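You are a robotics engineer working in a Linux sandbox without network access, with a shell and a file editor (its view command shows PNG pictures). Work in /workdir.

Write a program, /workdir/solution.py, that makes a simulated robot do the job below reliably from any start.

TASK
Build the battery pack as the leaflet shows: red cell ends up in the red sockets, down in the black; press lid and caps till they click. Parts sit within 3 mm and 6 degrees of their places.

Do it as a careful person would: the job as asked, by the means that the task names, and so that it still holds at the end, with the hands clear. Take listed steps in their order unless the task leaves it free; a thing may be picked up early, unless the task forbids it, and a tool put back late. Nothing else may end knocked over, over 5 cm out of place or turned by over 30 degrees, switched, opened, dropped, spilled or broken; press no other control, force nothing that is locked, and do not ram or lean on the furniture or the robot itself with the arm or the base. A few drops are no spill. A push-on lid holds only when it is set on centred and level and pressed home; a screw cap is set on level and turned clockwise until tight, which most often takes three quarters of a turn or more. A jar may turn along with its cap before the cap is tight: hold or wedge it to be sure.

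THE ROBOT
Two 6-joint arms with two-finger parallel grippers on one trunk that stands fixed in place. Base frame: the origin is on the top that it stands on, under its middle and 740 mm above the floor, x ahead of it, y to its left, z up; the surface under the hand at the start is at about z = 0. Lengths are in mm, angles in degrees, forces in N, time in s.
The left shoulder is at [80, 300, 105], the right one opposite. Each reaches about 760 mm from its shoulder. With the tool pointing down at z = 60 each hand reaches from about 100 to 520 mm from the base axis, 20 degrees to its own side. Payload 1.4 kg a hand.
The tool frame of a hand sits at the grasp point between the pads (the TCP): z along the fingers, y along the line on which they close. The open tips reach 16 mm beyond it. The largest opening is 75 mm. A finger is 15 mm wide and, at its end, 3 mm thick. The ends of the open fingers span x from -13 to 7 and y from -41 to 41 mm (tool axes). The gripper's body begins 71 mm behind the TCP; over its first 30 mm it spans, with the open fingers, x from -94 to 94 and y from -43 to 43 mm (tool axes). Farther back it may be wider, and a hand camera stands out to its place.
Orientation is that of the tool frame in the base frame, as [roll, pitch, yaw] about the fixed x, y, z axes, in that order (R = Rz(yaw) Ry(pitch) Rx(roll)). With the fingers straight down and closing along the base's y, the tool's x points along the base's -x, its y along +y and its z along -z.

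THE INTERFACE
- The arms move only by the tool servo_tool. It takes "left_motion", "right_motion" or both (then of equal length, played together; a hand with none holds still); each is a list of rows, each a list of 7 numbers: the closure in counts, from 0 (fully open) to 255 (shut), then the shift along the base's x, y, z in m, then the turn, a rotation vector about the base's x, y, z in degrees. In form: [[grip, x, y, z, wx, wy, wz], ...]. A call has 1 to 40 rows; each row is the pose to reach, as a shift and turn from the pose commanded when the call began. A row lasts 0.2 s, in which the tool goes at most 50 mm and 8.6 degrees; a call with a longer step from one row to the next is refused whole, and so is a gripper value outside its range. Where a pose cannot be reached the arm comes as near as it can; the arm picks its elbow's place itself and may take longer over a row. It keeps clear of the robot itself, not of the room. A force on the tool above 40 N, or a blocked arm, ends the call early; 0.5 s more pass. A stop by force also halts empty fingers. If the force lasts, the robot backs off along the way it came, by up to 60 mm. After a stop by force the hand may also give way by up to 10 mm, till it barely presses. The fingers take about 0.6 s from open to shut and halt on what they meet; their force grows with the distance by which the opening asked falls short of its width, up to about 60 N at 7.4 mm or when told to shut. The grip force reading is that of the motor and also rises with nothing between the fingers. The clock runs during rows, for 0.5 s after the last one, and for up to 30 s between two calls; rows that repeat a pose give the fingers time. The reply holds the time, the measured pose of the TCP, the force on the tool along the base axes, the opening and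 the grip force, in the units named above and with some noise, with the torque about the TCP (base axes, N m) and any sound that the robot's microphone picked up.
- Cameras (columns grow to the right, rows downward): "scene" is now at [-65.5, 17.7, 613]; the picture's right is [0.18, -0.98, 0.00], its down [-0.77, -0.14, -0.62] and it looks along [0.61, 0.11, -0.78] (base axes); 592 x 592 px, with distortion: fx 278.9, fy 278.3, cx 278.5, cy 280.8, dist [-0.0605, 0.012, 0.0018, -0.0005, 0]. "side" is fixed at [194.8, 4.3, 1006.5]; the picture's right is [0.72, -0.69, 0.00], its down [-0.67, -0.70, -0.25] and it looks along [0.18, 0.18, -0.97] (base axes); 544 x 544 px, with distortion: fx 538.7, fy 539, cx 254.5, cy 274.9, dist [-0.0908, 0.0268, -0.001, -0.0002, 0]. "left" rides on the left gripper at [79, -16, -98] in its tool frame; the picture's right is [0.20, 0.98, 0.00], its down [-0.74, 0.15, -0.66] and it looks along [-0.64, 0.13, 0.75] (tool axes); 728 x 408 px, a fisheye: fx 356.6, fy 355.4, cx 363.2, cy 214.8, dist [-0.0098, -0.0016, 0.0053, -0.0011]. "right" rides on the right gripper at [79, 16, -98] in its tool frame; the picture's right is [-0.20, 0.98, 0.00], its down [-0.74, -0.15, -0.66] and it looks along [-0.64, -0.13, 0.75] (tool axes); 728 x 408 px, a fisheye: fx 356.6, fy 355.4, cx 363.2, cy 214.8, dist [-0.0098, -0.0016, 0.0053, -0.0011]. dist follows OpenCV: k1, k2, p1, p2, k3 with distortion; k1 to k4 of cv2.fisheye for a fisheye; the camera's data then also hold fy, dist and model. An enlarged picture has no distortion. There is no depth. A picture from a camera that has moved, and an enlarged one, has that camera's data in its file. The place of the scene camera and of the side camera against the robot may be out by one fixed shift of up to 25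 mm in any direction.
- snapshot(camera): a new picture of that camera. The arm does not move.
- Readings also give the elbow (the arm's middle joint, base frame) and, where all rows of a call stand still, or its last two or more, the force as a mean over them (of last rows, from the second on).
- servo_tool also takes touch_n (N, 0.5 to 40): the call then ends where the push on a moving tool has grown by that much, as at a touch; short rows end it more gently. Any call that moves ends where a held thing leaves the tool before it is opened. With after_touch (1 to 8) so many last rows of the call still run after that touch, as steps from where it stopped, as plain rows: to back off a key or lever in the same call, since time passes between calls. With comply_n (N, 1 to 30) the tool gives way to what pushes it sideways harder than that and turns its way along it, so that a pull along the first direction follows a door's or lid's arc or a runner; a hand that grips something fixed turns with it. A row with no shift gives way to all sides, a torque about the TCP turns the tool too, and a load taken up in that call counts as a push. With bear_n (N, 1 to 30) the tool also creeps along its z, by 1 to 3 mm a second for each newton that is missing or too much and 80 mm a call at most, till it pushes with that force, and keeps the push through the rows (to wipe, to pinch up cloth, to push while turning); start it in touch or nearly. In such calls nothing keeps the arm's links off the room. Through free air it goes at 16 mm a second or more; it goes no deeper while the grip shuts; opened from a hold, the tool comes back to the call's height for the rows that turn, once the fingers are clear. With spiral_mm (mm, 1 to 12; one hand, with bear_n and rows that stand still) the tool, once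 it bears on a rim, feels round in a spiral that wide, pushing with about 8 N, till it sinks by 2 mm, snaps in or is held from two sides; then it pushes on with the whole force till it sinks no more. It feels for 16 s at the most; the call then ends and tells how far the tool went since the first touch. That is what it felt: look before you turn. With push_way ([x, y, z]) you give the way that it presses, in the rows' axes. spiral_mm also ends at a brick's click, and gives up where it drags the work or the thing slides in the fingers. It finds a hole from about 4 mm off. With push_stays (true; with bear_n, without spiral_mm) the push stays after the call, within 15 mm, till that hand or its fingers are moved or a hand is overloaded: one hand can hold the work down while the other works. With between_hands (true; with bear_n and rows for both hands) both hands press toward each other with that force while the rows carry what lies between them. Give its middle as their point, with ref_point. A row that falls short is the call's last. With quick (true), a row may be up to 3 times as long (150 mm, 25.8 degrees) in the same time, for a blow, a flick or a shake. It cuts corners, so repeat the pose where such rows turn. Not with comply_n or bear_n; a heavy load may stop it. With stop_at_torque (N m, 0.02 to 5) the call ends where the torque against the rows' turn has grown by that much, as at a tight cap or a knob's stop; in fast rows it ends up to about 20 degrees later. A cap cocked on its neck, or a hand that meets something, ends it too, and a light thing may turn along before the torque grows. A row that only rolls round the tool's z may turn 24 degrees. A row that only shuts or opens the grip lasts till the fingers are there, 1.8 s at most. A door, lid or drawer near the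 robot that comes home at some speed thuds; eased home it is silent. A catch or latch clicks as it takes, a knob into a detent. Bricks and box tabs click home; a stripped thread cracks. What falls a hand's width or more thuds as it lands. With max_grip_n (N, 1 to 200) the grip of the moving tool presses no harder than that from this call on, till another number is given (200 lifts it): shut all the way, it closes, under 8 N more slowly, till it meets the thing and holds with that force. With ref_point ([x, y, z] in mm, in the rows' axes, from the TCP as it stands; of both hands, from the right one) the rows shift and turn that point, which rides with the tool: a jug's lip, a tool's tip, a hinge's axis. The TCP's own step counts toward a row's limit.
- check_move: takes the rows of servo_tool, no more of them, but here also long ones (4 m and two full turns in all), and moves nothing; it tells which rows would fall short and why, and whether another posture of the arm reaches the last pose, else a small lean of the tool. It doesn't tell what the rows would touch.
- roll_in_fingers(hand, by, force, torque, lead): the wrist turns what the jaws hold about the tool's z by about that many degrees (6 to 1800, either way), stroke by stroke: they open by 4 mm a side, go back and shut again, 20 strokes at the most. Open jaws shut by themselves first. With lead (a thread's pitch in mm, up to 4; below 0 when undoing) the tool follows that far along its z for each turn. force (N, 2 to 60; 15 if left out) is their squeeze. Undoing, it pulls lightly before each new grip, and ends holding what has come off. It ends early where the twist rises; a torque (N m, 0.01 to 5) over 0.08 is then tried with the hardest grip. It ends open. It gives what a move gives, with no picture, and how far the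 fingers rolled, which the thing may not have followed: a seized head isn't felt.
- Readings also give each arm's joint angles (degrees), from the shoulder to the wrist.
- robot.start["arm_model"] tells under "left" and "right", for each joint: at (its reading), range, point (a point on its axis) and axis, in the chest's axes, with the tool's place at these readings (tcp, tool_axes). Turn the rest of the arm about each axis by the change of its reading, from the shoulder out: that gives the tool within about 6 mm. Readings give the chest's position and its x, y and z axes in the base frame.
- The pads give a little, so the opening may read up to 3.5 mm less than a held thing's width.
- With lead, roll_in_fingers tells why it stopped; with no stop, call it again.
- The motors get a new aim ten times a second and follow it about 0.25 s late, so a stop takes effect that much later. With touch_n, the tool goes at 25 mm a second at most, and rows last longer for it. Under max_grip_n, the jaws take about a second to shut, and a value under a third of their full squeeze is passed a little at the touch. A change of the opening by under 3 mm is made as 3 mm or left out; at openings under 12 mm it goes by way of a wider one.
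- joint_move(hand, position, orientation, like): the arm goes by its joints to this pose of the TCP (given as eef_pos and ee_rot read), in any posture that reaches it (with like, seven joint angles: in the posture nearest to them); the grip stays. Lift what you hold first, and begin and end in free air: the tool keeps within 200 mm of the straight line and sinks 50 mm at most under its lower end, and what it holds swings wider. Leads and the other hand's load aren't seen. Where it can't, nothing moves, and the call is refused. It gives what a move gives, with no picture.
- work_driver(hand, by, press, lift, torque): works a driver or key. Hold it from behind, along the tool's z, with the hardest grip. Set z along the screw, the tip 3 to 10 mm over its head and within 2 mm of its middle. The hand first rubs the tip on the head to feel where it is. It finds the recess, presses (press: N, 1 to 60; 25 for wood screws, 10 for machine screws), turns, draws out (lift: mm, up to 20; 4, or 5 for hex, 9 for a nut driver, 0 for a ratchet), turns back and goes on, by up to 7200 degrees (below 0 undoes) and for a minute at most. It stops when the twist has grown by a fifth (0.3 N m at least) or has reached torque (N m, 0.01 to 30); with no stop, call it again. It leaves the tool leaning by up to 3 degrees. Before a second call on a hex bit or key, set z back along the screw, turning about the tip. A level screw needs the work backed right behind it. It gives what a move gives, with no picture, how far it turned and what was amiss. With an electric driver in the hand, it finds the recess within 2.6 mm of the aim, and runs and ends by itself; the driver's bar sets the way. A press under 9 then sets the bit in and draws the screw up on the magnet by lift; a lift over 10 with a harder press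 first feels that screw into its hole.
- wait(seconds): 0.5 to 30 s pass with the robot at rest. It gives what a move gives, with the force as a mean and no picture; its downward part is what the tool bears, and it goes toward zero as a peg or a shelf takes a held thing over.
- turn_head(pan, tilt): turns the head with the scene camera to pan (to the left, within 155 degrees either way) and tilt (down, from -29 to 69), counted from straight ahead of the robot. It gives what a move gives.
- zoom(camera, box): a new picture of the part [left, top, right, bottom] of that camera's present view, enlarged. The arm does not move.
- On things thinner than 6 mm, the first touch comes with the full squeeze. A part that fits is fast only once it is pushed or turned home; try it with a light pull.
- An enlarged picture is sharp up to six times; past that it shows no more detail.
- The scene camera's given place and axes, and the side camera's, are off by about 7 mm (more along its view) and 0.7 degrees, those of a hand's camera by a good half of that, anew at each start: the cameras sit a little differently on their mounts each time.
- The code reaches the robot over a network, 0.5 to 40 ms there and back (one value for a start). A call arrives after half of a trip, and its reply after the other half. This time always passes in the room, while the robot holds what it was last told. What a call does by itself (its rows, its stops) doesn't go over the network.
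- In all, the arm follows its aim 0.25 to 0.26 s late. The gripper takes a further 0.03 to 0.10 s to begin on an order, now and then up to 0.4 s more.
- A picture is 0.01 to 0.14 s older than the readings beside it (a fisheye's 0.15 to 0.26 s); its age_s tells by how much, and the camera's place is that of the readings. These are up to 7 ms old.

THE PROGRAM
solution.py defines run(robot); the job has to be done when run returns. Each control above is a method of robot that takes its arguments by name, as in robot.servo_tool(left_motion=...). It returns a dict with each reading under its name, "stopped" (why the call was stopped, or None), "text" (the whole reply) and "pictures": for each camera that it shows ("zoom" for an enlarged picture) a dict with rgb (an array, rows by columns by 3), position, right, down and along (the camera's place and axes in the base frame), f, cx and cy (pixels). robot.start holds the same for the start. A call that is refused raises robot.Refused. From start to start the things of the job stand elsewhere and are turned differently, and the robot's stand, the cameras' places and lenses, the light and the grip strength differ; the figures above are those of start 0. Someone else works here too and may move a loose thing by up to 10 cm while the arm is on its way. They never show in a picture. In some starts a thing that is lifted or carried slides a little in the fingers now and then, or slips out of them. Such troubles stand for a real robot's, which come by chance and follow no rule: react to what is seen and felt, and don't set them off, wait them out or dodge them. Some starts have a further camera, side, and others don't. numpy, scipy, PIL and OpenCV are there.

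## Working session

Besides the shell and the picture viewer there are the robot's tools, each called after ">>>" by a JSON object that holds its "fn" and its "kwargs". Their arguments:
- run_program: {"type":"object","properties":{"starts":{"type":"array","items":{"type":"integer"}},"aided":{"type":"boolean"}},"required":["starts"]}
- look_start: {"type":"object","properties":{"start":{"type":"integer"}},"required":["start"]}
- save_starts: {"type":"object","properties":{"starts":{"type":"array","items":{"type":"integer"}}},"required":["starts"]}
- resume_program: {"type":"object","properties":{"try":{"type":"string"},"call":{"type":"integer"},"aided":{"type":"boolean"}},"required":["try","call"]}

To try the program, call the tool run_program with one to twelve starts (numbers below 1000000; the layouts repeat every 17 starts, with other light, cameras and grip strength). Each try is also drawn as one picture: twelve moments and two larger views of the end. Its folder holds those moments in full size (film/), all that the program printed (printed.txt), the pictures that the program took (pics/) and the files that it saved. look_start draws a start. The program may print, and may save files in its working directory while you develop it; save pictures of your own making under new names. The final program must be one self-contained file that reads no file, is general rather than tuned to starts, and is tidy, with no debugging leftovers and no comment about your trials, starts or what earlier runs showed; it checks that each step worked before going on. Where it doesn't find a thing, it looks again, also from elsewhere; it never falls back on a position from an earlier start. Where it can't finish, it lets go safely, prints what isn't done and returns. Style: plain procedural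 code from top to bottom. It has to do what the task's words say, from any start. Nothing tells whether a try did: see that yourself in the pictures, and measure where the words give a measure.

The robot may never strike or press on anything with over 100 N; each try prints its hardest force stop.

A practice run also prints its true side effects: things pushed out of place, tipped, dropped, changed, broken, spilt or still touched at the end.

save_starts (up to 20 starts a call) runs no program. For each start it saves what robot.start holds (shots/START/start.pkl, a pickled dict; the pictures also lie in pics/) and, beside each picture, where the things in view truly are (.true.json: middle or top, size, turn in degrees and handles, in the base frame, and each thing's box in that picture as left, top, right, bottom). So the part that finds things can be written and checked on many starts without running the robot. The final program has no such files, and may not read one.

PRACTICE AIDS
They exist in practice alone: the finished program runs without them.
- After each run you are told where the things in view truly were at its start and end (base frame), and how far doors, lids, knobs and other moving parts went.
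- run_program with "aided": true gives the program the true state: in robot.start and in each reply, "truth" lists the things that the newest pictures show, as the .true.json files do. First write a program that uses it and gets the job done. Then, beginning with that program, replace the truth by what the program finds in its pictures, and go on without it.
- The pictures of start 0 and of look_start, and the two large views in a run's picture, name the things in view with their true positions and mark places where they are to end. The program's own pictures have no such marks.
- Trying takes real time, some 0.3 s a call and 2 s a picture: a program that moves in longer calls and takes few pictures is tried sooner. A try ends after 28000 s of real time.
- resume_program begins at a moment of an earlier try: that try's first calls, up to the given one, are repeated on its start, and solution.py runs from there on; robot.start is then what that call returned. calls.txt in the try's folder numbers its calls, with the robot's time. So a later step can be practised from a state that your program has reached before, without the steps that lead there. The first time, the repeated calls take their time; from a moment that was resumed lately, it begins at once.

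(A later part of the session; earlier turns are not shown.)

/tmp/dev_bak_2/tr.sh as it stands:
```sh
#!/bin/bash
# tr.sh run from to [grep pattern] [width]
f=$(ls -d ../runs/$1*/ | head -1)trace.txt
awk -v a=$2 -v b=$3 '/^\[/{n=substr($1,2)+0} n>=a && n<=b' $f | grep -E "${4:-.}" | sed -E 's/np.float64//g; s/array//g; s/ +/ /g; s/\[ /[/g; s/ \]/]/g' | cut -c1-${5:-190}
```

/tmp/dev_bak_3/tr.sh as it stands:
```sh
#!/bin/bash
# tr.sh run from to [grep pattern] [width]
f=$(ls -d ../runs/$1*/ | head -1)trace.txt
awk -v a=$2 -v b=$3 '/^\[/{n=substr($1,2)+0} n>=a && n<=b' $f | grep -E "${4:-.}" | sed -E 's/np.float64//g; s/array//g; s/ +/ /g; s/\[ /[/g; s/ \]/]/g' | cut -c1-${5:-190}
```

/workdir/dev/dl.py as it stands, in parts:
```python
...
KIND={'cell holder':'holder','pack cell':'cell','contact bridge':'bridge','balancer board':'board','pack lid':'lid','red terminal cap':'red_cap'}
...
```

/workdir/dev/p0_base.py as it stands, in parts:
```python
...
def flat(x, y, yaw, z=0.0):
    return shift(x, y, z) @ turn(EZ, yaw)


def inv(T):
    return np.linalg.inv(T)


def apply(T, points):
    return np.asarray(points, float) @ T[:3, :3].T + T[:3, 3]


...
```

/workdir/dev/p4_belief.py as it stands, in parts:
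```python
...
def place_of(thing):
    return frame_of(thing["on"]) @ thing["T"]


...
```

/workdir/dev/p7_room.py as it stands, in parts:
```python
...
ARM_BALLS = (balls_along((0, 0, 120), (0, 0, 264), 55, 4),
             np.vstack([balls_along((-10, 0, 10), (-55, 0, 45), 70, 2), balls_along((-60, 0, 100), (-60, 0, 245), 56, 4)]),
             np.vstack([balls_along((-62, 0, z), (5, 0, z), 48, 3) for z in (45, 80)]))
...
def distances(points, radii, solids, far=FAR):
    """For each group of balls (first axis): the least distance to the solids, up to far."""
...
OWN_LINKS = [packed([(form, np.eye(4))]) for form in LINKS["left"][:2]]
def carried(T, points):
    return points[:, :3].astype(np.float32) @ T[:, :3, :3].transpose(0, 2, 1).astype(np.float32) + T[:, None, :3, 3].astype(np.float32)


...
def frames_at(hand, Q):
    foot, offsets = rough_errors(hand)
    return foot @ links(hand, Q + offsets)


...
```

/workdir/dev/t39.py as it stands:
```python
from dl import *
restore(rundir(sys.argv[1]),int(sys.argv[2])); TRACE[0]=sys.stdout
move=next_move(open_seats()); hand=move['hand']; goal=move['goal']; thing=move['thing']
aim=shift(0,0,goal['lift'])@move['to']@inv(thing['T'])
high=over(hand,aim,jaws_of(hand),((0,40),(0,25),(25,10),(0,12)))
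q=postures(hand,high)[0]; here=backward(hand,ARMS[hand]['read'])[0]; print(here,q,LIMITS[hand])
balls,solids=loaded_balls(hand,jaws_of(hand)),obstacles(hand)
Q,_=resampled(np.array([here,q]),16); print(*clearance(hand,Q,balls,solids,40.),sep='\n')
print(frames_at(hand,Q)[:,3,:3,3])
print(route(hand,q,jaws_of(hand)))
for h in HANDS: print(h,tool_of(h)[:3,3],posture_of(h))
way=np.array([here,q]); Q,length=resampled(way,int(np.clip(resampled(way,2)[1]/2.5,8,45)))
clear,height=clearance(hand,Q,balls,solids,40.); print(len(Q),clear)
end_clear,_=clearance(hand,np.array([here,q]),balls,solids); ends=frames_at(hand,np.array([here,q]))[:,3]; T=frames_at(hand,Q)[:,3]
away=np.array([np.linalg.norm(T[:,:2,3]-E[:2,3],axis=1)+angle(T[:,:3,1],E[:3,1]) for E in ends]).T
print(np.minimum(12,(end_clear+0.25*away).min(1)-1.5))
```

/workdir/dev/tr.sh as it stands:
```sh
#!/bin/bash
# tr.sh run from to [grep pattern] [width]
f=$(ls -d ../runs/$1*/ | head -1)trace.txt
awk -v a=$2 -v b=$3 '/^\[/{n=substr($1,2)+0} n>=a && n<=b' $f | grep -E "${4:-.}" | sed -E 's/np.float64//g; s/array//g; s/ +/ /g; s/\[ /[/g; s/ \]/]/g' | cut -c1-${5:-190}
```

View /tmp/a.png

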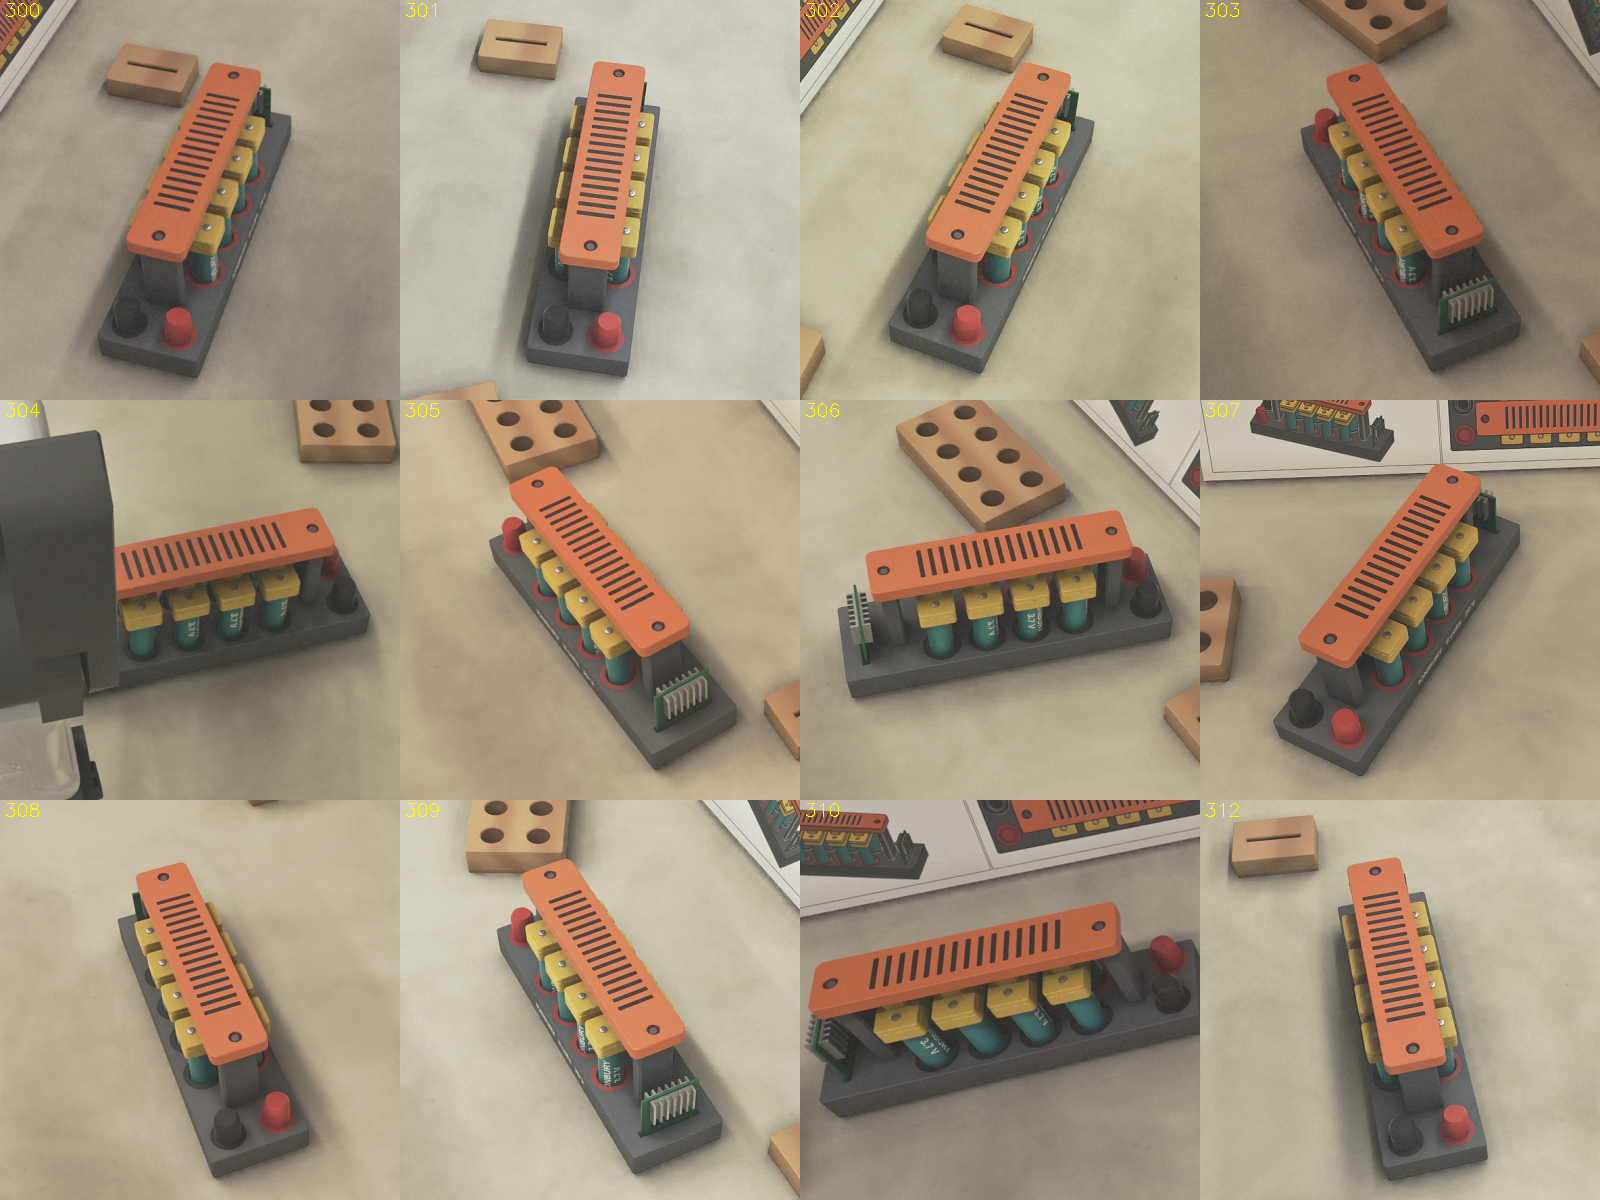

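```bash
cd /workdir/dev; export OMP_NUM_THREADS=1; cat > t41.py <<'E'
# t41.py run : end state against the places, from the last truth that lists everything; and the snaps
from dl import *
for d in sorted(glob.glob('/workdir/runs/'+sys.argv[1]+'*')):
    log=pickle.load(open(d+'/log.pkl','rb'))[1]
    tr=[r['truth'] for _,_,r in log if r.get('truth')]
    last={}
    for T in tr[-12:]:
        for k in KIND:
            l=[t for t in T if t['name']==k]
            if len(l)>=len(last.get(k,[])): last[k]=l
    h=last['cell holder'][0]; H=inv(flat(*h['centre'][:2],h['yaw'])); worst=0; ang=0; pol=[]
    for k,l in last.items():
        for t in l:
            if k=='cell holder': continue
            p=apply(H,np.array(t['centre'],float)); kind=KIND[k]
            S=[s['T'] for st in SEATS for s in st if s['kind']==kind]
            worst=max(worst,min(np.linalg.norm(p[:2]-s[:2,3]) for s in S))
            tilt=min(t['tilt'],180-t['tilt']); ang=max(ang,tilt)
            if kind in('bridge','lid','board'): ang=max(ang,abs((t['yaw']-h['yaw']+90)%180-90))
            if kind=='cell': pol.append(('R' if p[1]<0 else 'B')+('u' if t['tilt']<90 else 'd'))
    snaps=[i+1 for i,(_,_,r) in enumerate(log) if 'snap' in r.get('text','') or 'click' in r.get('text','')]
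    F=max(np.linalg.norm(r[h+'_ft_force']) for _,_,r in log for h in HANDS if h+'_ft_force' in r)
    print(d[-3:],{KIND[k]:len(l) for k,l in last.items()}.values(),'worst %.1f mm %.0f deg'%(worst,ang),''.join(sorted(pol)),'snaps',snaps,'maxF %.0f'%F)
E
python t41.py 032_; ./tr.sh 032_start308 415 424 "route|MOVE|not " 160; ./tr.sh 032_start305 730 760 "route|MOVE|not |forget|TRUTH|drive" 160 | head -40
```

```text
300 dict_values([1, 8, 4, 1, 1, 1]) worst 1.0 mm 2 deg BdBdBdBdRuRuRuRu snaps [636, 730, 792] maxF 22
301 dict_values([1, 8, 4, 1, 1, 1]) worst 1.0 mm 3 deg BdBdBdBdRuRuRuRu snaps [673, 785, 896] maxF 24
302 dict_values([1, 8, 4, 1, 1, 1]) worst 1.3 mm 3 deg BdBdBdBdRuRuRuRu snaps [633, 764, 856] maxF 24
303 dict_values([1, 8, 4, 1, 1, 1]) worst 0.9 mm 1 deg BdBdBdBdRuRuRuRu snaps [607, 698, 781] maxF 19
304 dict_values([1, 8, 4, 1, 1, 1]) worst 1.1 mm 2 deg BdBdBdBdRuRuRuRu snaps [601, 656, 742] maxF 18
305 dict_values([1, 8, 4, 1, 1, 1]) worst 1.1 mm 0 deg BdBdBdBdRuRuRuRu snaps [617, 684, 839] maxF 24
306 dict_values([1, 8, 4, 1, 1, 1]) worst 1.6 mm 3 deg BdBdBdBdRuRuRuRu snaps [566, 650, 737] maxF 24
307 dict_values([1, 8, 4, 1, 1, 1]) worst 1.2 mm 0 deg BdBdBdBdRuRuRuRu snaps [621, 724, 819] maxF 24
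308 dict_values([1, 8, 4, 1, 1, 1]) worst 1.2 mm 1 deg BdBdBdBdRuRuRuRu snaps [671, 730, 788] maxF 23
309 dict_values([1, 8, 4, 1, 1, 1]) worst 1.3 mm 1 deg BdBdBdBdRuRuRuRu snaps [578, 640, 735] maxF 27
310 dict_values([1, 8, 4, 1, 1, 1]) worst 1.0 mm 0 deg BdBdBdBdRuRuRuRu snaps [639, 736, 798] maxF 28
312 dict_values([1, 8, 4, 1, 1, 1]) worst 1.2 mm 0 deg BdBdBdBdRuRuRuRu snaps [704, 826, 880] maxF 24
[418] MOVE left bridge 4 left [325.01 -131. 11.32] -> bridge at (-17, 0) [351.82 253.13 63.09] tilt 30 30 grasp [-0. 5.75 32.83]
[418] route left attempts 399 faults 1534 ends [10.22 25.3]
[418] not ready high bridge 4
[419] MOVE left bridge 4 left [325. -131. 11.42] -> bridge at (-17, 0) [351.82 253.13 63.09] tilt 30 30 grasp [-0. 5.75 32.83]
[419] route left attempts 399 faults 1535 ends [10.25 25.3]
[419] not ready high bridge 4
[420] MOVE left bridge 4 left [325. -130.91 11.62] -> bridge at (-17, 0) [351.82 253.13 63.09] tilt 30 30 grasp [-0. 5.75 32.83]
[420] route left attempts 399 faults 1534 ends [10.09 25.3]
[420] not ready high bridge 4
[421] MOVE left bridge 4 left [325.11 -130.96 11.74] -> None [375. 510. 0.] tilt 30 30 grasp [-0. 5.75 32.83]
[421] route left attempts 399 faults 443 ends [9.86 23.]
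[730] drive right rows 3 off [0.18 0.07 -0.14] [-0.45 -0.33 -1.1] F [-1. -0.4 -1.4] w 26.9 
[731] drive right rows 3 off [-0.01 0.12 -0.06] [0.36 1.19 0.75] F [-0.5 -3.7 0.1] w 26.9 
[732] drive right rows 3 off [-0.06 0.13 -0.13] [0.36 0.36 0.29] F [-0.1 0.6 0.9] w 26.9 
[733] drive right rows 6 off [-0.14 0.04 -0.27] [-0.06 0.23 0.51] F [-0.1 0.8 0.7] w 26.9 {'touch_n': 20.0} 
[734] drive right rows 8 off [-0.19 -0.15 0.13] [0.14 -0.27 0.01] F [0.2 1.7 -0.1] w 17.1 {'max_grip_n': 30.0} 
[735] drive right rows 4 off [0.01 -0. -0.] [-0.06 -0.86 -1.48] F [-0.1 0.3 -1.9] w 17.1 
[735] MOVE right black_cap right [224.86 -16.02 18.75] -> None [210. 60. 11.03] tilt 128 40 grasp [7.88 0.02 12.11]
[735] route right attempts 2 faults 5 ends [9.22 18.57]
[736] drive right rows 36 off [-19.09 -48.51 6.49] [-7.47 -23.68 71.64] F [0.2 0.9 1.2] w 0.0 stopped in row 12 (right hand): the held thing left the tool; the 
[736] not ready high black_cap
 TRUTH 
[737] drive right rows 4 off [0.05 0.08 -0.1] [0.1 -0.2 -0.2] F [-0.5 -0.8 -0.9] w 0.0 
[738] drive right rows 6 off [0.05 0.08 -0.1] [0.1 -0.2 -0.2] F [0.7 -0.4 -0.4] w 0.0 
[738] forget black_cap [214.32 35.98 112.9]
[738] route right attempts 0 faults 0 ends [60. 60.]
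[740] drive right rows 26 off [-0. 0. -0.2] [-0. -0.33 -0.16] F [0.2 1.2 -1.4] w 0.0 
 TRUTH 
 TRUTH 
[743] MOVE left black_cap None [140.25 91.53 9.04] -> None [148.08 11.67 13.29] tilt 26 46 grasp [-11.23 0. 8.48]
[743] route left attempts 10 faults 0 ends [60. 19.36]
[744] drive left rows 71 off [33.76 -85.35 30.44] [5.36 295.82 284.73] F [0.1 0.8 2.7] w 28.3 out of reach 
[744] not travelled black_cap
[744] MOVE left black_cap None [140.25 91.53 9.04] -> None [148.08 11.67 13.29] tilt 24 48 grasp [-11.42 0. 8.08]
[744] route left attempts 16 faults 5 ends [48.05 20.7]
[746] drive left rows 44 off [0.55 -0.21 -0.06] [-1.19 1.41 1.46] F [0.2 0.7 0.1] w 28.3 
[748] drive left rows 3 off [0.43 -0.45 -0.02] [-0.75 1.17 1.74] F [-0.2 0.1 1.8] w 28.3 
[750] drive left rows 3 off [0.48 -0.44 0.05] [-0.29 1. 0.96] F [1.9 -0.7 0.2] w 28.3 
 TRUTH 
[752] drive left rows 3 off [0.57 -0.13 -0.] [-0.65 0.62 0.43] F [-0.1 1.3 0.9] w 28.3 
[753] drive left rows 3 off [0.1 0.16 -0.] [0.14 0.51 0.53] F [-1.3 1.3 1.] w 28.3 
[754] drive left rows 3 off [0.11 0.16 -0.11] [-0.28 0.45 -0.27] F [-0.4 0.1 1.3] w 28.3 
[755] drive left rows 6 off [-0.03 0.04 -0.34] [-0.3 0.96 -0.98] F [-0.4 1. 0.7] w 28.3 {'touch_n': 20.0} 
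[756] drive left rows 8 off [-0.03 0.04 -0.24] [-0.8 0.56 -1.38] F [1. -0.7 -0.7] w 17.1 {'max_grip_n': 30.0} 
[757] drive left rows 4 off [-0.09 -0.11 0.04] [0.09 0.39 -1.58] F [1.1 0.8 -2.8] w 17.1 
[757] MOVE left black_cap left [139.71 92.65 19.29] -> None [148.08 11.67 13.29] tilt 24 48 grasp [-10.05 0.01 8.1]
[757] route left attempts 25 faults 5 ends [9.13 23.03]
[759] drive left rows 40 off [-0.17 0.04 0.13] [-0.65 1.17 -0.63] F [0.4 1.7 1.4] w 17.1 
```

```bash
cd /workdir/dev; export OMP_NUM_THREADS=1; cat >> t39.py <<'E'
for j in range(4):
    F=frames_at(hand,Q[j:j+1]); P=np.concatenate([carried(F[:,i],b) for i,b in enumerate(ARM_BALLS+(balls,))],1)[0]; R=np.concatenate([b[:,3] for b in ARM_BALLS+(balls,)])
    dd=distances(P[:,None],R[:,None],solids,40.); i=dd.argmin(); print(j,Q[j],dd[i],i,len(P),P[i],R[i],'own',[distances(carried(inv(F[:,k])@F[:,3],balls[balls[:,3]>8]),balls[balls[:,3]>8][:,3],l,12.) for k,l in enumerate(OWN_LINKS)])
print([(t['name'],place_of(t)[:3,3].round()) for t in THINGS if t['on'] is None])
E
python t39.py 032_start308 418 | tail -9; sed -n '1,/^def distances/p' p7_room.py
```

```text
left [ 319.13 -131.06   44.13] [-62.7   46.95  56.56  65.65 -24.24 -67.2 ]
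right [ 309.96 -247.02  338.84] [ 12.46 -20.01  78.01  75.1    0.26   0.25]
25 [10.22  1.15  7.09 17.69 28.57 34.38 40.   40.   35.33 40.   40.   40.   40.   40.   40.   40.   31.38 24.47 25.57 28.07 24.19 22.97 23.34 24.43 25.3 ]
[ 8.72 11.96 12.   12.   12.   12.   12.   12.   12.   12.   12.   12.   12.   12.   12.   12.   12.   12.   12.   12.   12.   12.   12.   12.   12.  ]
0 [-62.7   46.95  56.56  65.65 -24.24 -67.2 ] 10.320923 10 278 [ 298.53 -180.21  252.17] 48.0 own [array([12.], dtype=float32), array([12.], dtype=float32)]
1 [-61.25  45.66  57.78  65.56 -23.13 -64.64] 1.1527481 10 278 [ 308.61 -170.39  257.28] 48.0 own [array([12.], dtype=float32), array([12.], dtype=float32)]
2 [-59.53  44.12  59.23  65.45 -21.81 -61.61] 7.0937157 10 278 [ 320.04 -158.38  263.2 ] 48.0 own [array([12.], dtype=float32), array([12.], dtype=float32)]
3 [-57.55  42.36  60.91  65.32 -20.29 -58.11] 17.693237 10 278 [ 332.52 -144.06  269.84] 48.0 own [array([12.], dtype=float32), array([12.], dtype=float32)]
[('leaflet', array([685., 174.,   0.])), ('holder', array([365., 264.,   0.])), ('lid', array([238., 339.,   0.])), ('stand', array([406.,  72.,  -1.])), ('rack', array([717., 350.,   0.])), ('bridge', array([622., 216.,   0.])), ('board', array([485., 191.,   7.])), ('black_cap', array([321.,  61.,   9.])), ('red_cap', array([258., -58.,   9.]))]


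# ---------------------------------------------------------------- keeping clear: balls on the arm against solids

FAR = 60.0
WALL = shape([box("any", (-WALL_BEHIND - 200, -WALL_BEHIND), (-1200, 1200), (0, 1000)),
              box("any", (-WALL_BEHIND, 30), (-1200, 1200), (690, 1000))])


def balls_along(a, b, radius, count):
    return np.c_[np.linspace(a, b, count), np.full(count, float(radius))]


def finger_balls():
    """For the finger on the +y side, with its pad at y = 0. The farther from the tip, the more margin they have."""
    heights, heels, outers = np.array(FINGER)[::-1].T
    balls, z = [], 14.6
    while z > -66:
        heel, inner, outer = np.interp(z, heights, heels), 0.09 + 0.048 * (16 - z), np.interp(z, heights, outers)
        r = (outer - inner) / 2
        y, pitch = inner + r, max(1.7 * r, 3.6)
        balls.append(balls_along((heel + r, y, z), (6.5 - r, y, z), 1.1 * r + 0.02 * (16 - z), int((6.5 - heel - 2 * r) / pitch) + 2))
        z -= pitch
    return np.vstack(balls)


FINGER_BALLS = finger_balls()
ARM_BALLS = (balls_along((0, 0, 120), (0, 0, 264), 55, 4),
             np.vstack([balls_along((-10, 0, 10), (-55, 0, 45), 70, 2), balls_along((-60, 0, 100), (-60, 0, 245), 56, 4)]),
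             np.vstack([balls_along((-62, 0, z), (5, 0, z), 48, 3) for z in (45, 80)]))


def gripper_balls(hand, opening):
    y = 17 * SIGN[hand]
    return np.vstack([balls_along((x, -max(opening / 2 + 14, 33), -82), (x, max(opening / 2 + 14, 33), -82), 19, 5)
                      for x in (-83, -57, -31, -5)]
                     + [balls_along((x, -opening / 2 - 14, -61), (x, opening / 2 + 14, -61), 12, 5) for x in (-86, -68)]
                     + [balls_along((-44, 0, -112), (-44, 0, -140), 40, 2), balls_along((-84, -10, -112), (-84, 10, -112), 21, 2),
                        balls_along((5, 0, -124), (70, y, -116), 13, 5), [[87, y, -108, 20]]])


def hand_balls(hand, opening):
    finger = FINGER_BALLS + [0, opening / 2, 0, 0]
    return np.vstack([finger, finger * [1, -1, 1, 1], gripper_balls(hand, opening)])


def main_faces(s):
    """Fourteen faces that enclose a solid, each as unlike the earlier ones as can be."""
    if "main" not in s:
        flatness = np.sum(np.abs(s["points"] @ s["faces"][:, :3].T + s["faces"][:, 3]) < 1e-3, 0)
        size = np.array([np.ptp(s["points"][np.abs(s["points"] @ f[:3] + f[3]) < 1e-3], axis=0).sum() for f in s["faces"]])
        chosen = [int(np.argmax(size * flatness))]
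        while len(chosen) < 14:
            unlike = np.clip(1 - (s["faces"][:, :3] @ s["faces"][chosen, :3].T).max(1), 0, 0.25)
            chosen.append(int(np.argmax(unlike * size)))
        s["main"] = s["faces"][chosen]
    return s["main"]


def packed(scene):
    solids = [(s, T, inv(T)) for form, T in scene for s in form["solids"] if not s["mark"]]
    return dict(faces=np.array([main_faces(s) @ back for s, _, back in solids], np.float32),
                middles=np.array([apply(T, s["middle"]) for s, T, _ in solids], np.float32),
                radii=np.array([s["radius"] for s, _, _ in solids], np.float32))


def distances(points, radii, solids, far=FAR):
```

```bash
cd /workdir/dev; python build.py /tmp/b.py; awk 'length>130 {print FNR": "$0}' /tmp/b.py; sed -n '1,/^def travel/p' p9_move.py
```

```text
2525 lines; over 130: 15
1045:     cov = np.minimum(rest_spread(kind, T), slack ** 2 * variances([0.6 * GRID[kind]] * 3, [np.degrees(0.8 * GRID[kind] / form["radius"])] * 3))
1053:     """Adds the lacking things of these kinds of which the picture shows at least such a share, with such a share of its outline."""
1137:         balls.append(balls_along((heel + r, y, z), (6.5 - r, y, z), 1.1 * r + 0.02 * (16 - z), int((6.5 - heel - 2 * r) / pitch) + 2))
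1215:     return points[:, :3].astype(np.float32) @ T[:, :3, :3].transpose(0, 2, 1).astype(np.float32) + T[:, None, :3, 3].astype(np.float32)
1376:     """What it costs to work so near to other things, or out of the hand camera's sight; endless where the arm would touch them."""
1428:         grasps = dict(T=np.vstack([grasps["T"], [inv(thing["T"])]]), width=np.r_[grasps["width"], thing["width"]], cost=np.r_[grasps["cost"], 0])
1451:             grips = np.union1d(alike[np.argsort((costs[i] + costs[partner])[alike])[:max(8, 60 // len(s["poses"])) * (1 + 2 * fine)]], [grip])
1498:                 found += [level] + [dict(level, poses=np.array([tipped(kind, T, *tip) for T in level["poses"]]), cost=3.0, back=i + 1)
1513:              [("red_cap", shift(TERMINAL_X, -ROW_Y, DECK + 11.7), 9.0), ("black_cap", shift(TERMINAL_X, ROW_Y, DECK + 11.7), 9.0)]]
1687:     """Plays rows of shifts (mm) and turns. A row that is out of reach counts as a stop, and a stretched arm is drawn in a little."""
1711:         passed = [before] + [T for T in part if not reply["stopped"] and min(gap(T, E)[0] for E in (A, part[-1])) > 3] + [arm["read"]]
1840:     weight = (paint == PAINT["table"]) * (np.linalg.norm(ground[:, :2] - [330, 0], axis=1) < 600) * (1 + 9 * BARE[bench_cells(ground)])
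2276:     """Looks at the held thing and at what it goes on, from a height over its place. Tells whether both are where they should be."""
2333:         verdict = inspect(thing) if attempt == 2 else (look_from_head(middle, 90, *names) if attempt else look(hand, *names))[names[0]]
2421:     goals = [station(kind, holder @ seat["T"], seat["sink"] + 8, DROP_PLAY, cost, seat=seat["name"], sink=seat["sink"], base="holder")


# ---------------------------------------------------------------- moving the arms

ROBOT = {}
FOLDED = np.array([0.0, -20.0, 78.0, 75.0, 0.0, 0.0])
GRIP_FORCE = 30.0
GIVE = np.array([0.14, 0.14, 0.14, 3.0, 3.0, 3.0])  # degrees for each N m


def call(control, **arguments):
    reply = getattr(ROBOT["robot"], control)(**arguments)
    if "left_eef_pos" in reply:
        NOW.update(reply)
        for hand in HANDS:
            note_pose(hand, pose_of(hand, reply))
    if named(NOW["fitting"]) and any(sound in str(reply.get("heard")) for sound in ("snap", "click")):
        named(NOW["fitting"])["clicked"] = True
    return reply


def counts(opening):
    return float(np.clip(255 * (1 - opening / 75), 0, 255))


def posture_of(hand):
    return backward(hand, ARMS[hand]["read"])[0]


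def servo(hand, rows, options):
    """Plays rows of shifts (mm) and turns. A row that is out of reach counts as a stop, and a stretched arm is drawn in a little."""
    rows = [[ARMS[hand]["grip"], *map(float, row * [1e-3, 1e-3, 1e-3, 1, 1, 1])] for row in rows]
    reply = call("servo_tool", **{hand + "_motion": rows}, **options)
    if "out of reach" not in reply["text"]:
        return reply
    if "stretched" in reply["text"]:
        x, y = 0.006 * unit(FOOT[hand][:2] - ARMS[hand]["read"][:2, 3])
        reply = call("servo_tool", **{hand + "_motion": [[ARMS[hand]["grip"], float(x), float(y), 0, 0, 0, 0]] * 3})
    return dict(reply, stopped="out of reach")


def drive(hand, reads, step=35.0, still=2, **options):
    """Sends a hand through poses, given as they will read. Gives the reply of the last call."""
    arm = ARMS[hand]
    way = [arm["aim"]]
    for T in reads:
        distance, degrees = gap(way[-1], T)
        n = int(max(distance / step, degrees / 6.5)) + 1
        way += [blend(way[-1], T, (i + 1) / n) for i in range(n)]
    way += [way[-1]] * still
    for first in range(0, len(way) - 1, 25):
        A, part, before = way[first], way[first + 1:first + 26], arm["read"]
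        rows = [np.r_[T[:3, 3] - A[:3, 3], rotvec(T[:3, :3] @ A[:3, :3].T)] for T in part]
        reply = servo(hand, rows, options)
        passed = [before] + [T for T in part if not reply["stopped"] and min(gap(T, E)[0] for E in (A, part[-1])) > 3] + [arm["read"]]
        for turned in np.diff(backward(hand, np.array(passed))[0], axis=0):
            arm["lash"] = np.clip(arm["lash"] + np.where(np.abs(turned) > 0.04, turned / 0.15, 0), -1, 1)
        if reply["stopped"]:
            break
    arm["aim"] = arm["read"] if reply["stopped"] else way[-1]
    trace("drive", hand, "rows", len(way) - 1, "off", untwist(arm["read"] @ inv(way[-1]))[3:], arm["read"][:3, 3] - way[-1][:3, 3], "F", force_on(hand), "w", NOW[hand + "_grip_width"], options or "", reply["stopped"] or "", reply.get("heard", ""))
    return reply


def trim(hand):
    """In free air: takes most of what the tool falls short of its aim as lasting, so that the next move makes up for it."""
    arm = ARMS[hand]
    arm["aim"] = blend(arm["aim"], arm["read"], np.clip(gap(arm["aim"], arm["read"])[0] / 3, 0.5, 0.9))


def force_on(hand):
    return np.array(NOW[hand + "_ft_force"], float)


def glide(hand, *poses, **options):
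    """Moves the tool straight through true poses. Tells whether it got to the last without a stop."""
    return not drive(hand, [reading_for(hand, T) for T in poses], **options)["stopped"]


def settle(hand, T, within=0.5):
    """Brings the tool to a true pose and makes up for where it falls short. Tells whether it met nothing."""
    for _ in range(4):
        distance, degrees = gap(tool_of(hand), T)
        if distance < within and degrees < within:
            break
        trim(hand)
        if not glide(hand, T, step=15.0) or np.linalg.norm(force_on(hand)) > 16:
            return False
    return True


def bearing(hand, T, force):
    """The aim at which the soft joints make the fingertips, held up at the true pose T, bear straight down with a force."""
    read = reading_for(hand, T)
    q = backward(hand, read)[0]
    J, push = joint_axes(hand, q)[0], -force * EZ
    torque = (np.degrees(J[:3]).T @ push + J[3:].T @ np.cross(apply(read, [0, 0, 16]), push)) / 1000
    return forward(hand, q + GIVE * torque)


def set_jaws(hand, opening):
    """Opens the jaws so far, or with 0 shuts them on what is between them."""
    ARMS[hand]["grip"] = counts(opening)
    drive(hand, [], still=5 if opening else 8, max_grip_n=GRIP_FORCE)


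def jaws_of(hand):
    return max(NOW[hand + "_grip_width"], 0.0)


def swing_to(hand, way):
    """Moves an arm through postures."""
    length = resampled(way, 2)[1]
    return not drive(hand, forward(hand, resampled(way, int(length / 2.2) + 3)[0][1:]))["stopped"]


def travel(hand, posture):
```

```bash
cd /workdir/dev; cat p6_find.py
```

```text
# ---------------------------------------------------------------- finding things anywhere in a picture

KIT = dict(leaflet=1, holder=1, rack=1, lid=1, stand=1, cell=8, bridge=4, board=1, red_cap=1, black_cap=1)
MAIN_PAINT = dict(leaflet="white", holder="grey", rack="wood", lid="orange", stand="wood", cell="teal",
                  bridge="yellow", board="green", red_cap="red", black_cap="black")
GRID = dict(leaflet=25, holder=10, rack=8, lid=7, stand=6, cell=3.5, bridge=4.5, board=5, red_cap=3.5, black_cap=3.5)
UP, OVER, SIDE, END = np.eye(4), turn(EX, 180), turn(EY, 90), turn(EX, 90)
LYING = dict(leaflet=[(UP, 360)], holder=[(UP, 360)], rack=[(UP, 180)], stand=[(UP, 180)], board=[(SIDE, 360), (OVER, 180)],
             lid=[(UP, 180), (OVER, 180), (END, 360)], cell=[(UP, 0), (OVER, 0), (SIDE, 360)],
             bridge=[(UP, 180), (OVER, 180), (SIDE, 360), (END, 360)],
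             red_cap=[(SIDE, 360), (UP, 0), (OVER, 0)], black_cap=[(SIDE, 360), (UP, 0), (OVER, 0)])
FIXTURES = ("leaflet", "holder", "rack", "stand")
WALL_BEHIND, STAND_FLOOR = 225.0, 6.0
BARE = np.zeros((130, 200), bool)
GHOSTS = []


def with_riders(kind, T):
    """A lost thing at a pose, and all that was seated on it."""
    return [(SHAPES[kind], T)] + [(SHAPES[thing["kind"]], T @ thing["T"]) for thing in ASIDE if thing["on"] == kind]


def skin_of(kind):
    """Points spread evenly over a thing, with their normals and paints."""
    form = SHAPES[kind]
    found, up = [], shift(0, 0, 1e5)
    size = np.ptp(form["points"], axis=0)
    spacing = np.sqrt(2 * size @ np.roll(size, 1) / 500)
    for way in np.vstack([np.eye(3), -np.eye(3)]):
        u, v = np.roll(way, 1), np.roll(way, 2)
        a, b = np.mgrid[-form["radius"]:form["radius"]:spacing, -form["radius"]:form["radius"]:spacing].reshape(2, -1, 1)
        eye = apply(up, form["middle"] + 2e4 * way)
        d = unit(a * u + b * v - 2e4 * way)
        depth, paint, body, normal = cast(with_riders(kind, up), eye, d)
        found.append(np.c_[apply(inv(up), eye + d * depth[:, None]), normal, paint][(body >= 0) & (normal @ way > 0.7)])
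    found = np.random.default_rng(0).permutation(np.vstack(found))
    return dict(points=found[:, :3], normals=found[:, 3:6], paints=found[:, 6].astype(int), area=spacing ** 2)


SKINS = {kind: skin_of(kind) for kind in SHAPES}


def resting(kind, R):
    """The pose in which a thing, turned so, rests on the bench with its middle over the origin."""
    if kind in ("leaflet", "holder"):
        return R
    middle = apply(R, SHAPES[kind]["middle"])
    return shift(-middle[0], -middle[1], -apply(R, SHAPES[kind]["points"])[:, 2].min()) @ R


def lacking(kind):
    return KIT[kind] - sum(thing["kind"] == kind for thing in THINGS + ASIDE)


def bench_cells(points):
    return tuple(np.clip((points[..., :2] + [250, 1000]) // 10, 0, np.array(BARE.shape) - 1).astype(int).T)


def within_work(points):
    """Within reach of an arm, and not behind the wall."""
    ok = np.hypot(points[..., 0] - 60, np.abs(points[..., 1]) - 300) < 880
    if named("leaflet"):
        ok &= apply(inv(place_of(named("leaflet"))), points)[..., 0] > -WALL_BEHIND
    return ok


def bench_room(points):
    """How far points lie inside the edge of the bench, as far as it has been seen."""
    cells = np.argwhere(BARE) * 10.0 + [-245, -995]
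    if len(cells) < 500:
        return np.full(len(points), 1e3)
    sides = ConvexHull(cells).equations
    return -(points[:, :2] @ sides[:, :2].T + sides[:, 2]).max(1)


def votes_of(pic):
    """For a thinned picture: how far each pixel speaks for each paint (-1 to 1; 0 where it is hidden or explained)."""
    C, scene, step = eye_of(pic), whole_scene(), pic["step"]
    colours = pic["colours"][::step, ::step]
    h, w = colours.shape[:2]
    px = np.mgrid[:h, :w][::-1].reshape(2, -1).T * step
    d = rays(pic, px) @ C[:3, :3].T
    ground = on_level(pic, C, px, 0)
    useful = in_picture(pic, px, 2) & (within_work(ground) | within_work(on_level(pic, C, px, min(260, C[2, 3] / 2))))
    body = np.full(h * w, len(scene))
    body[useful] = cast(scene, C[:3, 3], d[useful])[2]
    body = body.reshape(h, w)
    z = np.linalg.norm((colours[:, :, None] - COLOURS[:, :3]) / COLOURS[:, 3:], axis=-1)
    plain = z[..., [PAINT[p] for p in ("table", "grey", "black", "red", "teal", "yellow", "orange", "green", "wood")]]
    votes = np.clip(np.minimum(np.minimum(4 - z, z[..., :1] - z), plain.min(-1, keepdims=True) + 2 - z), -1, 1)
    votes = np.maximum(votes, np.where(z[..., :1] > 5, -0.4, -1))
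    known = cv2.dilate((body >= len(THINGS)).astype(np.uint8), np.ones((5, 5), np.uint8)) > 0
    for number, thing in enumerate(THINGS):
        if np.any(body == number):
            own = np.unique(SKINS[thing["kind"]]["paints"])
            own = own[own != PAINT["any"]]
            near = cv2.dilate((body == number).astype(np.uint8), np.ones((5, 5), np.uint8)) > 0
            known |= near & ((votes[..., own].max(-1) > -0.3) | (thing["kind"] == "leaflet"))
    votes[known] = 0
    votes[..., PAINT["any"]] = 0
    bare = ((body < 0) & (z[..., 0] < 2.5)).astype(np.uint8)
    return dict(votes=votes, known=known, ground=ground, px=px, bare=cv2.erode(bare, np.ones((3, 3), np.uint8)) > 0)


def note_bare(votes):
    """Adds to the map of the bare bench what a picture shows of it."""
    _, labels, sizes, _ = cv2.connectedComponentsWithStats(cv2.dilate(votes["bare"].astype(np.uint8), np.ones((3, 3), np.uint8)))
    large = np.isin(labels, 1 + np.flatnonzero(sizes[1:, 4] > 0.15 * sizes[1:, 4].max(initial=0)))
    ground = votes["ground"][(large & votes["bare"]).ravel()]
    BARE[bench_cells(ground[within_work(ground)])] = True


def rate(pic, votes, kind, T, most=150):
    """For many poses: the area that speaks for the thing, that as a share of the area in view, and the share in view."""
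    skin, C = SKINS[kind], eye_of(pic)
    k = np.flatnonzero(skin["paints"] != PAINT["any"])
    area, k = skin["area"] * max(len(k) / most, 1), k[:most]
    M = (inv(C) @ T).astype(np.float32)
    P = skin["points"][k].astype(np.float32) @ M[:, :3, :3].transpose(0, 2, 1) + M[:, None, :3, 3]
    weight = np.maximum(-np.einsum("tij,nj,ti->tn", M[:, :3, :3], skin["normals"][k], unit(M[:, :3, 3]), optimize=True), 0)
    h, w = votes["known"].shape
    u, v = np.moveaxis(np.clip(np.rint(project(pic, P) / pic["step"]), 0, [w - 1, h - 1]).astype(int), -1, 0)
    total, shown = np.sum(weight * votes["votes"][v, u, skin["paints"][k]], 1), np.sum(weight * ~votes["known"][v, u], 1)
    return total * area, total / np.maximum(shown, 1e-6), shown / np.maximum(weight.sum(1), 1e-6)


def flats(x, y, yaw):
    T = np.tile(np.eye(4), (len(x), 1, 1))
    T[:, :3, :3], T[:, 0, 3], T[:, 1, 3] = spin(2, yaw), x, y
    return T


def seeds_of(pic, votes, kind, height):
    """Places on a grid near which the picture shows the main paint of a thing, and nothing known."""
    shown = (votes["votes"][..., PAINT[MAIN_PAINT[kind]]] > 0.5).astype(np.uint8)
    shown = cv2.morphologyEx(shown, cv2.MORPH_OPEN, np.ones((2, 2), np.uint8))
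    points = on_level(pic, eye_of(pic), votes["px"][shown.ravel() > 0], height) if shown.any() else np.zeros((0, 3))
    points = points[within_work(points) & (np.linalg.norm(points - eye_of(pic)[:3, 3], axis=1) < 4 * pic["f"])]
    points = points[(bench_room(points) > -10) | (kind == "leaflet")]
    return np.unique(np.rint(points[:, :2] / GRID[kind]), axis=0) * GRID[kind]


def best_turns(pic, votes, kind, rest, period, seeds):
    """Tries a resting thing at many places, turned every way, and gives the poses that go best with the colours."""
    rng, found = np.random.default_rng(0), []
    pitch = np.clip(np.degrees(1.5 * GRID[kind] / SHAPES[kind]["radius"]), 8, 20)
    seeds, yaws = seeds[rng.permutation(len(seeds))[:900]], np.arange(0, max(period, 1), pitch)
    tried = np.c_[np.repeat(seeds, len(yaws), 0), np.tile(yaws, len(seeds))]
    score = np.concatenate([rate(pic, votes, kind, flats(*part.T) @ rest, 70)[0]
                            for part in np.array_split(tried, len(tried) // 4000 + 1)]) if len(seeds) else np.zeros(1)
    while score.max() > 0 and len(found) < 2 + 2 * KIT[kind]:
        best = tried[score.argmax()]
        score[(np.linalg.norm(tried[:, :2] - best[:2], axis=1) < 3 * GRID[kind]) & (np.abs(wrap(tried[:, 2] - best[2])) < 60)] = 0
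        for spread in (0.8, 0.4, 0.2):
            near = best + spread * rng.normal(size=(40, 3)) * [GRID[kind], GRID[kind], pitch * (period > 0)]
            best = near[np.argsort(-rate(pic, votes, kind, flats(*near.T) @ rest, 400)[0])[:4]].mean(0)
        found.append(flat(*best) @ rest)
    return found


def guesses(pic, votes, kind):
    """The poses, at rest on the bench, on the holder or the rack, or in a hole of either, that the colours speak for."""
    found, form, small = [], SHAPES[kind], kind not in FIXTURES
    blocks = packed(whole_scene()[:len(THINGS)] + [(STANDS, UP)])
    for floor in (0.0, DECK - 1.5) if small else (0.0,):
        for number, (R, period) in enumerate(LYING[kind][2:] if floor and kind == "cell" else LYING[kind]):
            rest = resting(kind, R)
            rest = shift(*-apply(rest, form["middle"])[:2], floor) @ rest
            seeds = seeds_of(pic, votes, kind, DECK if kind == "holder" else apply(rest, form["middle"])[2])
            if floor and len(seeds):
                seeds = seeds[distances(at_height(seeds, 19)[:, None], 0.0, blocks) < -2]
            for T in best_turns(pic, votes, kind, rest, period, seeds):
                inside = distances(at_height(apply(T, [form["middle"]])[:, :2], floor + 6)[None], 0.0, blocks)[0] < -2
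                found += [] if inside else [(T, 1.0 if number == 0 and not floor else 0.7)]
    if kind == "cell" and named("rack"):
        found += [(place_of(named("rack")) @ shift(x, y, 37.5) @ R, 1.5) for x, y in RACK_HOLES for R in (UP, OVER)]
    if kind == "board" and named("stand"):
        found.append((place_of(named("stand")) @ shift(0, 0, STAND_FLOOR), 1.5))
    if kind != "black_cap" and named("holder"):
        found += [(place_of(named("holder")) @ seat["T"], 1.5) for seat in open_seats() if seat["kind"] == kind]
    return found


def rest_spread(kind, T):
    """How well the pose of a thing is known from its resting alone. Hard by another thing it may lean on that."""
    low = apply(T, SKINS[kind]["points"])
    leans = kind not in FIXTURES and any(
        other["on"] is None and other["kind"] not in ("leaflet", "rack")
        and np.min(np.linalg.norm(low[:, None, :2] - apply(other["T"], SKINS[other["kind"]]["points"][:250])[:, :2], axis=-1)) < 3
        for other in THINGS if np.linalg.norm(other["T"][:2, 3] - T[:2, 3]) < 200)
    height, tilt = (2.5, 5.0) if leans else (0.3, 1.0) if kind in ("board", "leaflet") or low[:, 2].min() > 3 else (0.2, 0.25)
    return variances(300, 300, height, tilt, tilt, 100)


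def trial(pic, kind, T, slack=1.0):
    """Fits a thing that is only supposed to be at T. Gives its pose and how much of its outline was found."""
    scene, parts, form, C = whole_scene(), with_riders(kind, T), SHAPES[kind], eye_of(pic)
    F = shift(*apply(T, form["middle"]))
    cov = np.minimum(rest_spread(kind, T), slack ** 2 * variances([0.6 * GRID[kind]] * 3, [np.degrees(0.8 * GRID[kind] / form["radius"])] * 3))
    H = inv(lever(F)) @ eye_slopes(pic)
    cov += H @ BELIEF["cov"] @ H.T * np.outer(*[[0, 0, 1, 1, 1, 0]] * 2)
    seen = fit(pic, C, scene + parts, [len(scene) + i for i in range(len(parts))], F, cov)
    return (T, 0.0) if seen is None or seen["count"] < 10 else (seen["move"] @ T, seen["share"])


def find_in(pic, kinds, in_view=0.6, outline=0.7):
    """Adds the lacking things of these kinds of which the picture shows at least such a share, with such a share of its outline."""
    votes = None
    for kind in kinds:
        if lacking(kind) <= 0:
            continue
        votes = votes or votes_of(pic)
        options = guesses(pic, votes, kind)
        while options and lacking(kind) > 0:
            votes = votes or votes_of(pic)
            poses = np.array([T for T, _ in options])
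            area, share, shown = rate(pic, votes, kind, poses, 400)
            area *= np.array([weight for _, weight in options]) * (share > 0.2) * (shown > in_view)
            if area.max() <= 0:
                break
            middles = poses[:, :3, :3] @ SHAPES[kind]["middle"] + poses[:, :3, 3]
            sights = unit(middles - eye_of(pic)[:3, 3])
            apart = np.linalg.norm(np.cross(sights, middles[area.argmax()] - eye_of(pic)[:3, 3]), axis=1)
            rivals = [i for i in np.argsort(-area)[:12] if apart[i] < 2.5 * GRID[kind] and area[i] > 0.5 * area.max()][:4]
            fitted = [trial(pic, kind, poses[i]) for i in rivals]
            colour = rate(pic, votes, kind, np.array([T for T, _ in fitted]), 400)[1]
            merit = [edges + c + 0.5 * area[i] / area.max() for (_, edges), c, i in zip(fitted, colour, rivals)]
            best = int(np.argmax(merit))
            T, edges = fitted[best]
            trace("guess", kind, T[:3, 3], "area", area[rivals], "edges", np.array([e for _, e in fitted]), "colour", colour, "shown", shown[rivals])
            ghost = any(k == kind and np.linalg.norm(p - T[:3, 3]) < 25 for k, p in GHOSTS)
            if edges > (0.8 if ghost else 0.5 if kind in FIXTURES else outline) and colour[best] > 0.15:
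                adopt(pic, kind, T, poses[rivals[best]])
                votes = None
            options = [option for i, option in enumerate(options) if i not in rivals and area[i] > 0]


def adopt(pic, kind, T, rest):
    """Takes a thing that was fitted at T, resting as in the pose rest, into what is believed."""
    cov = rest_spread(kind, rest)
    thing = add_thing(kind, T, variances([4] * 3, [6] * 3))
    if kind == "holder":
        THINGS.extend(ASIDE)
        ASIDE.clear()
        SKINS[kind] = skin_of(kind)
    seen = examine(pic, thing)
    if seen is None or seen["share"] < 0.4:
        return forget(thing)
    enlist(thing["name"], variances([300] * 3, [100] * 3))
    correct(seen["H"], seen["info"], seen["pull"])
    up = thing["T"][:3, :3] @ rest[2, :3]
    off = np.r_[0, 0, rest[2, 3] - thing["T"][2, 3], np.degrees(np.cross(up, EZ))]
    info = inv(cov) * np.diag([0, 0, 1, 1, 1, 0])
    correct(np.eye(len(BELIEF["cov"]))[BELIEF["rows"][thing["name"]]], info, info @ off)
    thing["sure"] = kind == "leaflet" or (seen["share"] > 0.7 and seen["count"] > 25)
    for other in [t for t in THINGS if t["on"] is None and t["kind"] not in FIXTURES and kind in ("holder", "rack")]:
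        if distances(at_height([other["T"][:2, 3]], 10)[None], 0.0, packed([(SHAPES[kind], thing["T"])]))[0] < 8:
            forget(other)
    for seat in open_seats() if named("holder") else ():
        if seat["kind"] == kind and misfit(thing, place_of(named("holder")) @ seat["T"]) < 1:
            hand_over(thing, "holder")
            thing["seat"] = seat["name"]
    trace("adopt", thing["name"], place_of(thing)[:3, 3], round(seen["share"], 2), round(seen["count"]), thing["seat"])


def misfit(thing, T):
    """How far a thing is from a pose, as a share of what still counts as being there."""
    P, middle, kind = place_of(thing), SHAPES[thing["kind"]]["middle"], thing["kind"]
    distance = np.linalg.norm(apply(P, middle) - apply(T, middle))
    degrees = max(angle(P[:3, 2], T[:3, 2]), (kind not in ROUND) * (90 - abs(90 - angle(P[:3, 0], T[:3, 0]))))
    return max(distance / 5, degrees / 25) if kind in CAPS else max(distance / 3.5, degrees / 7)
```

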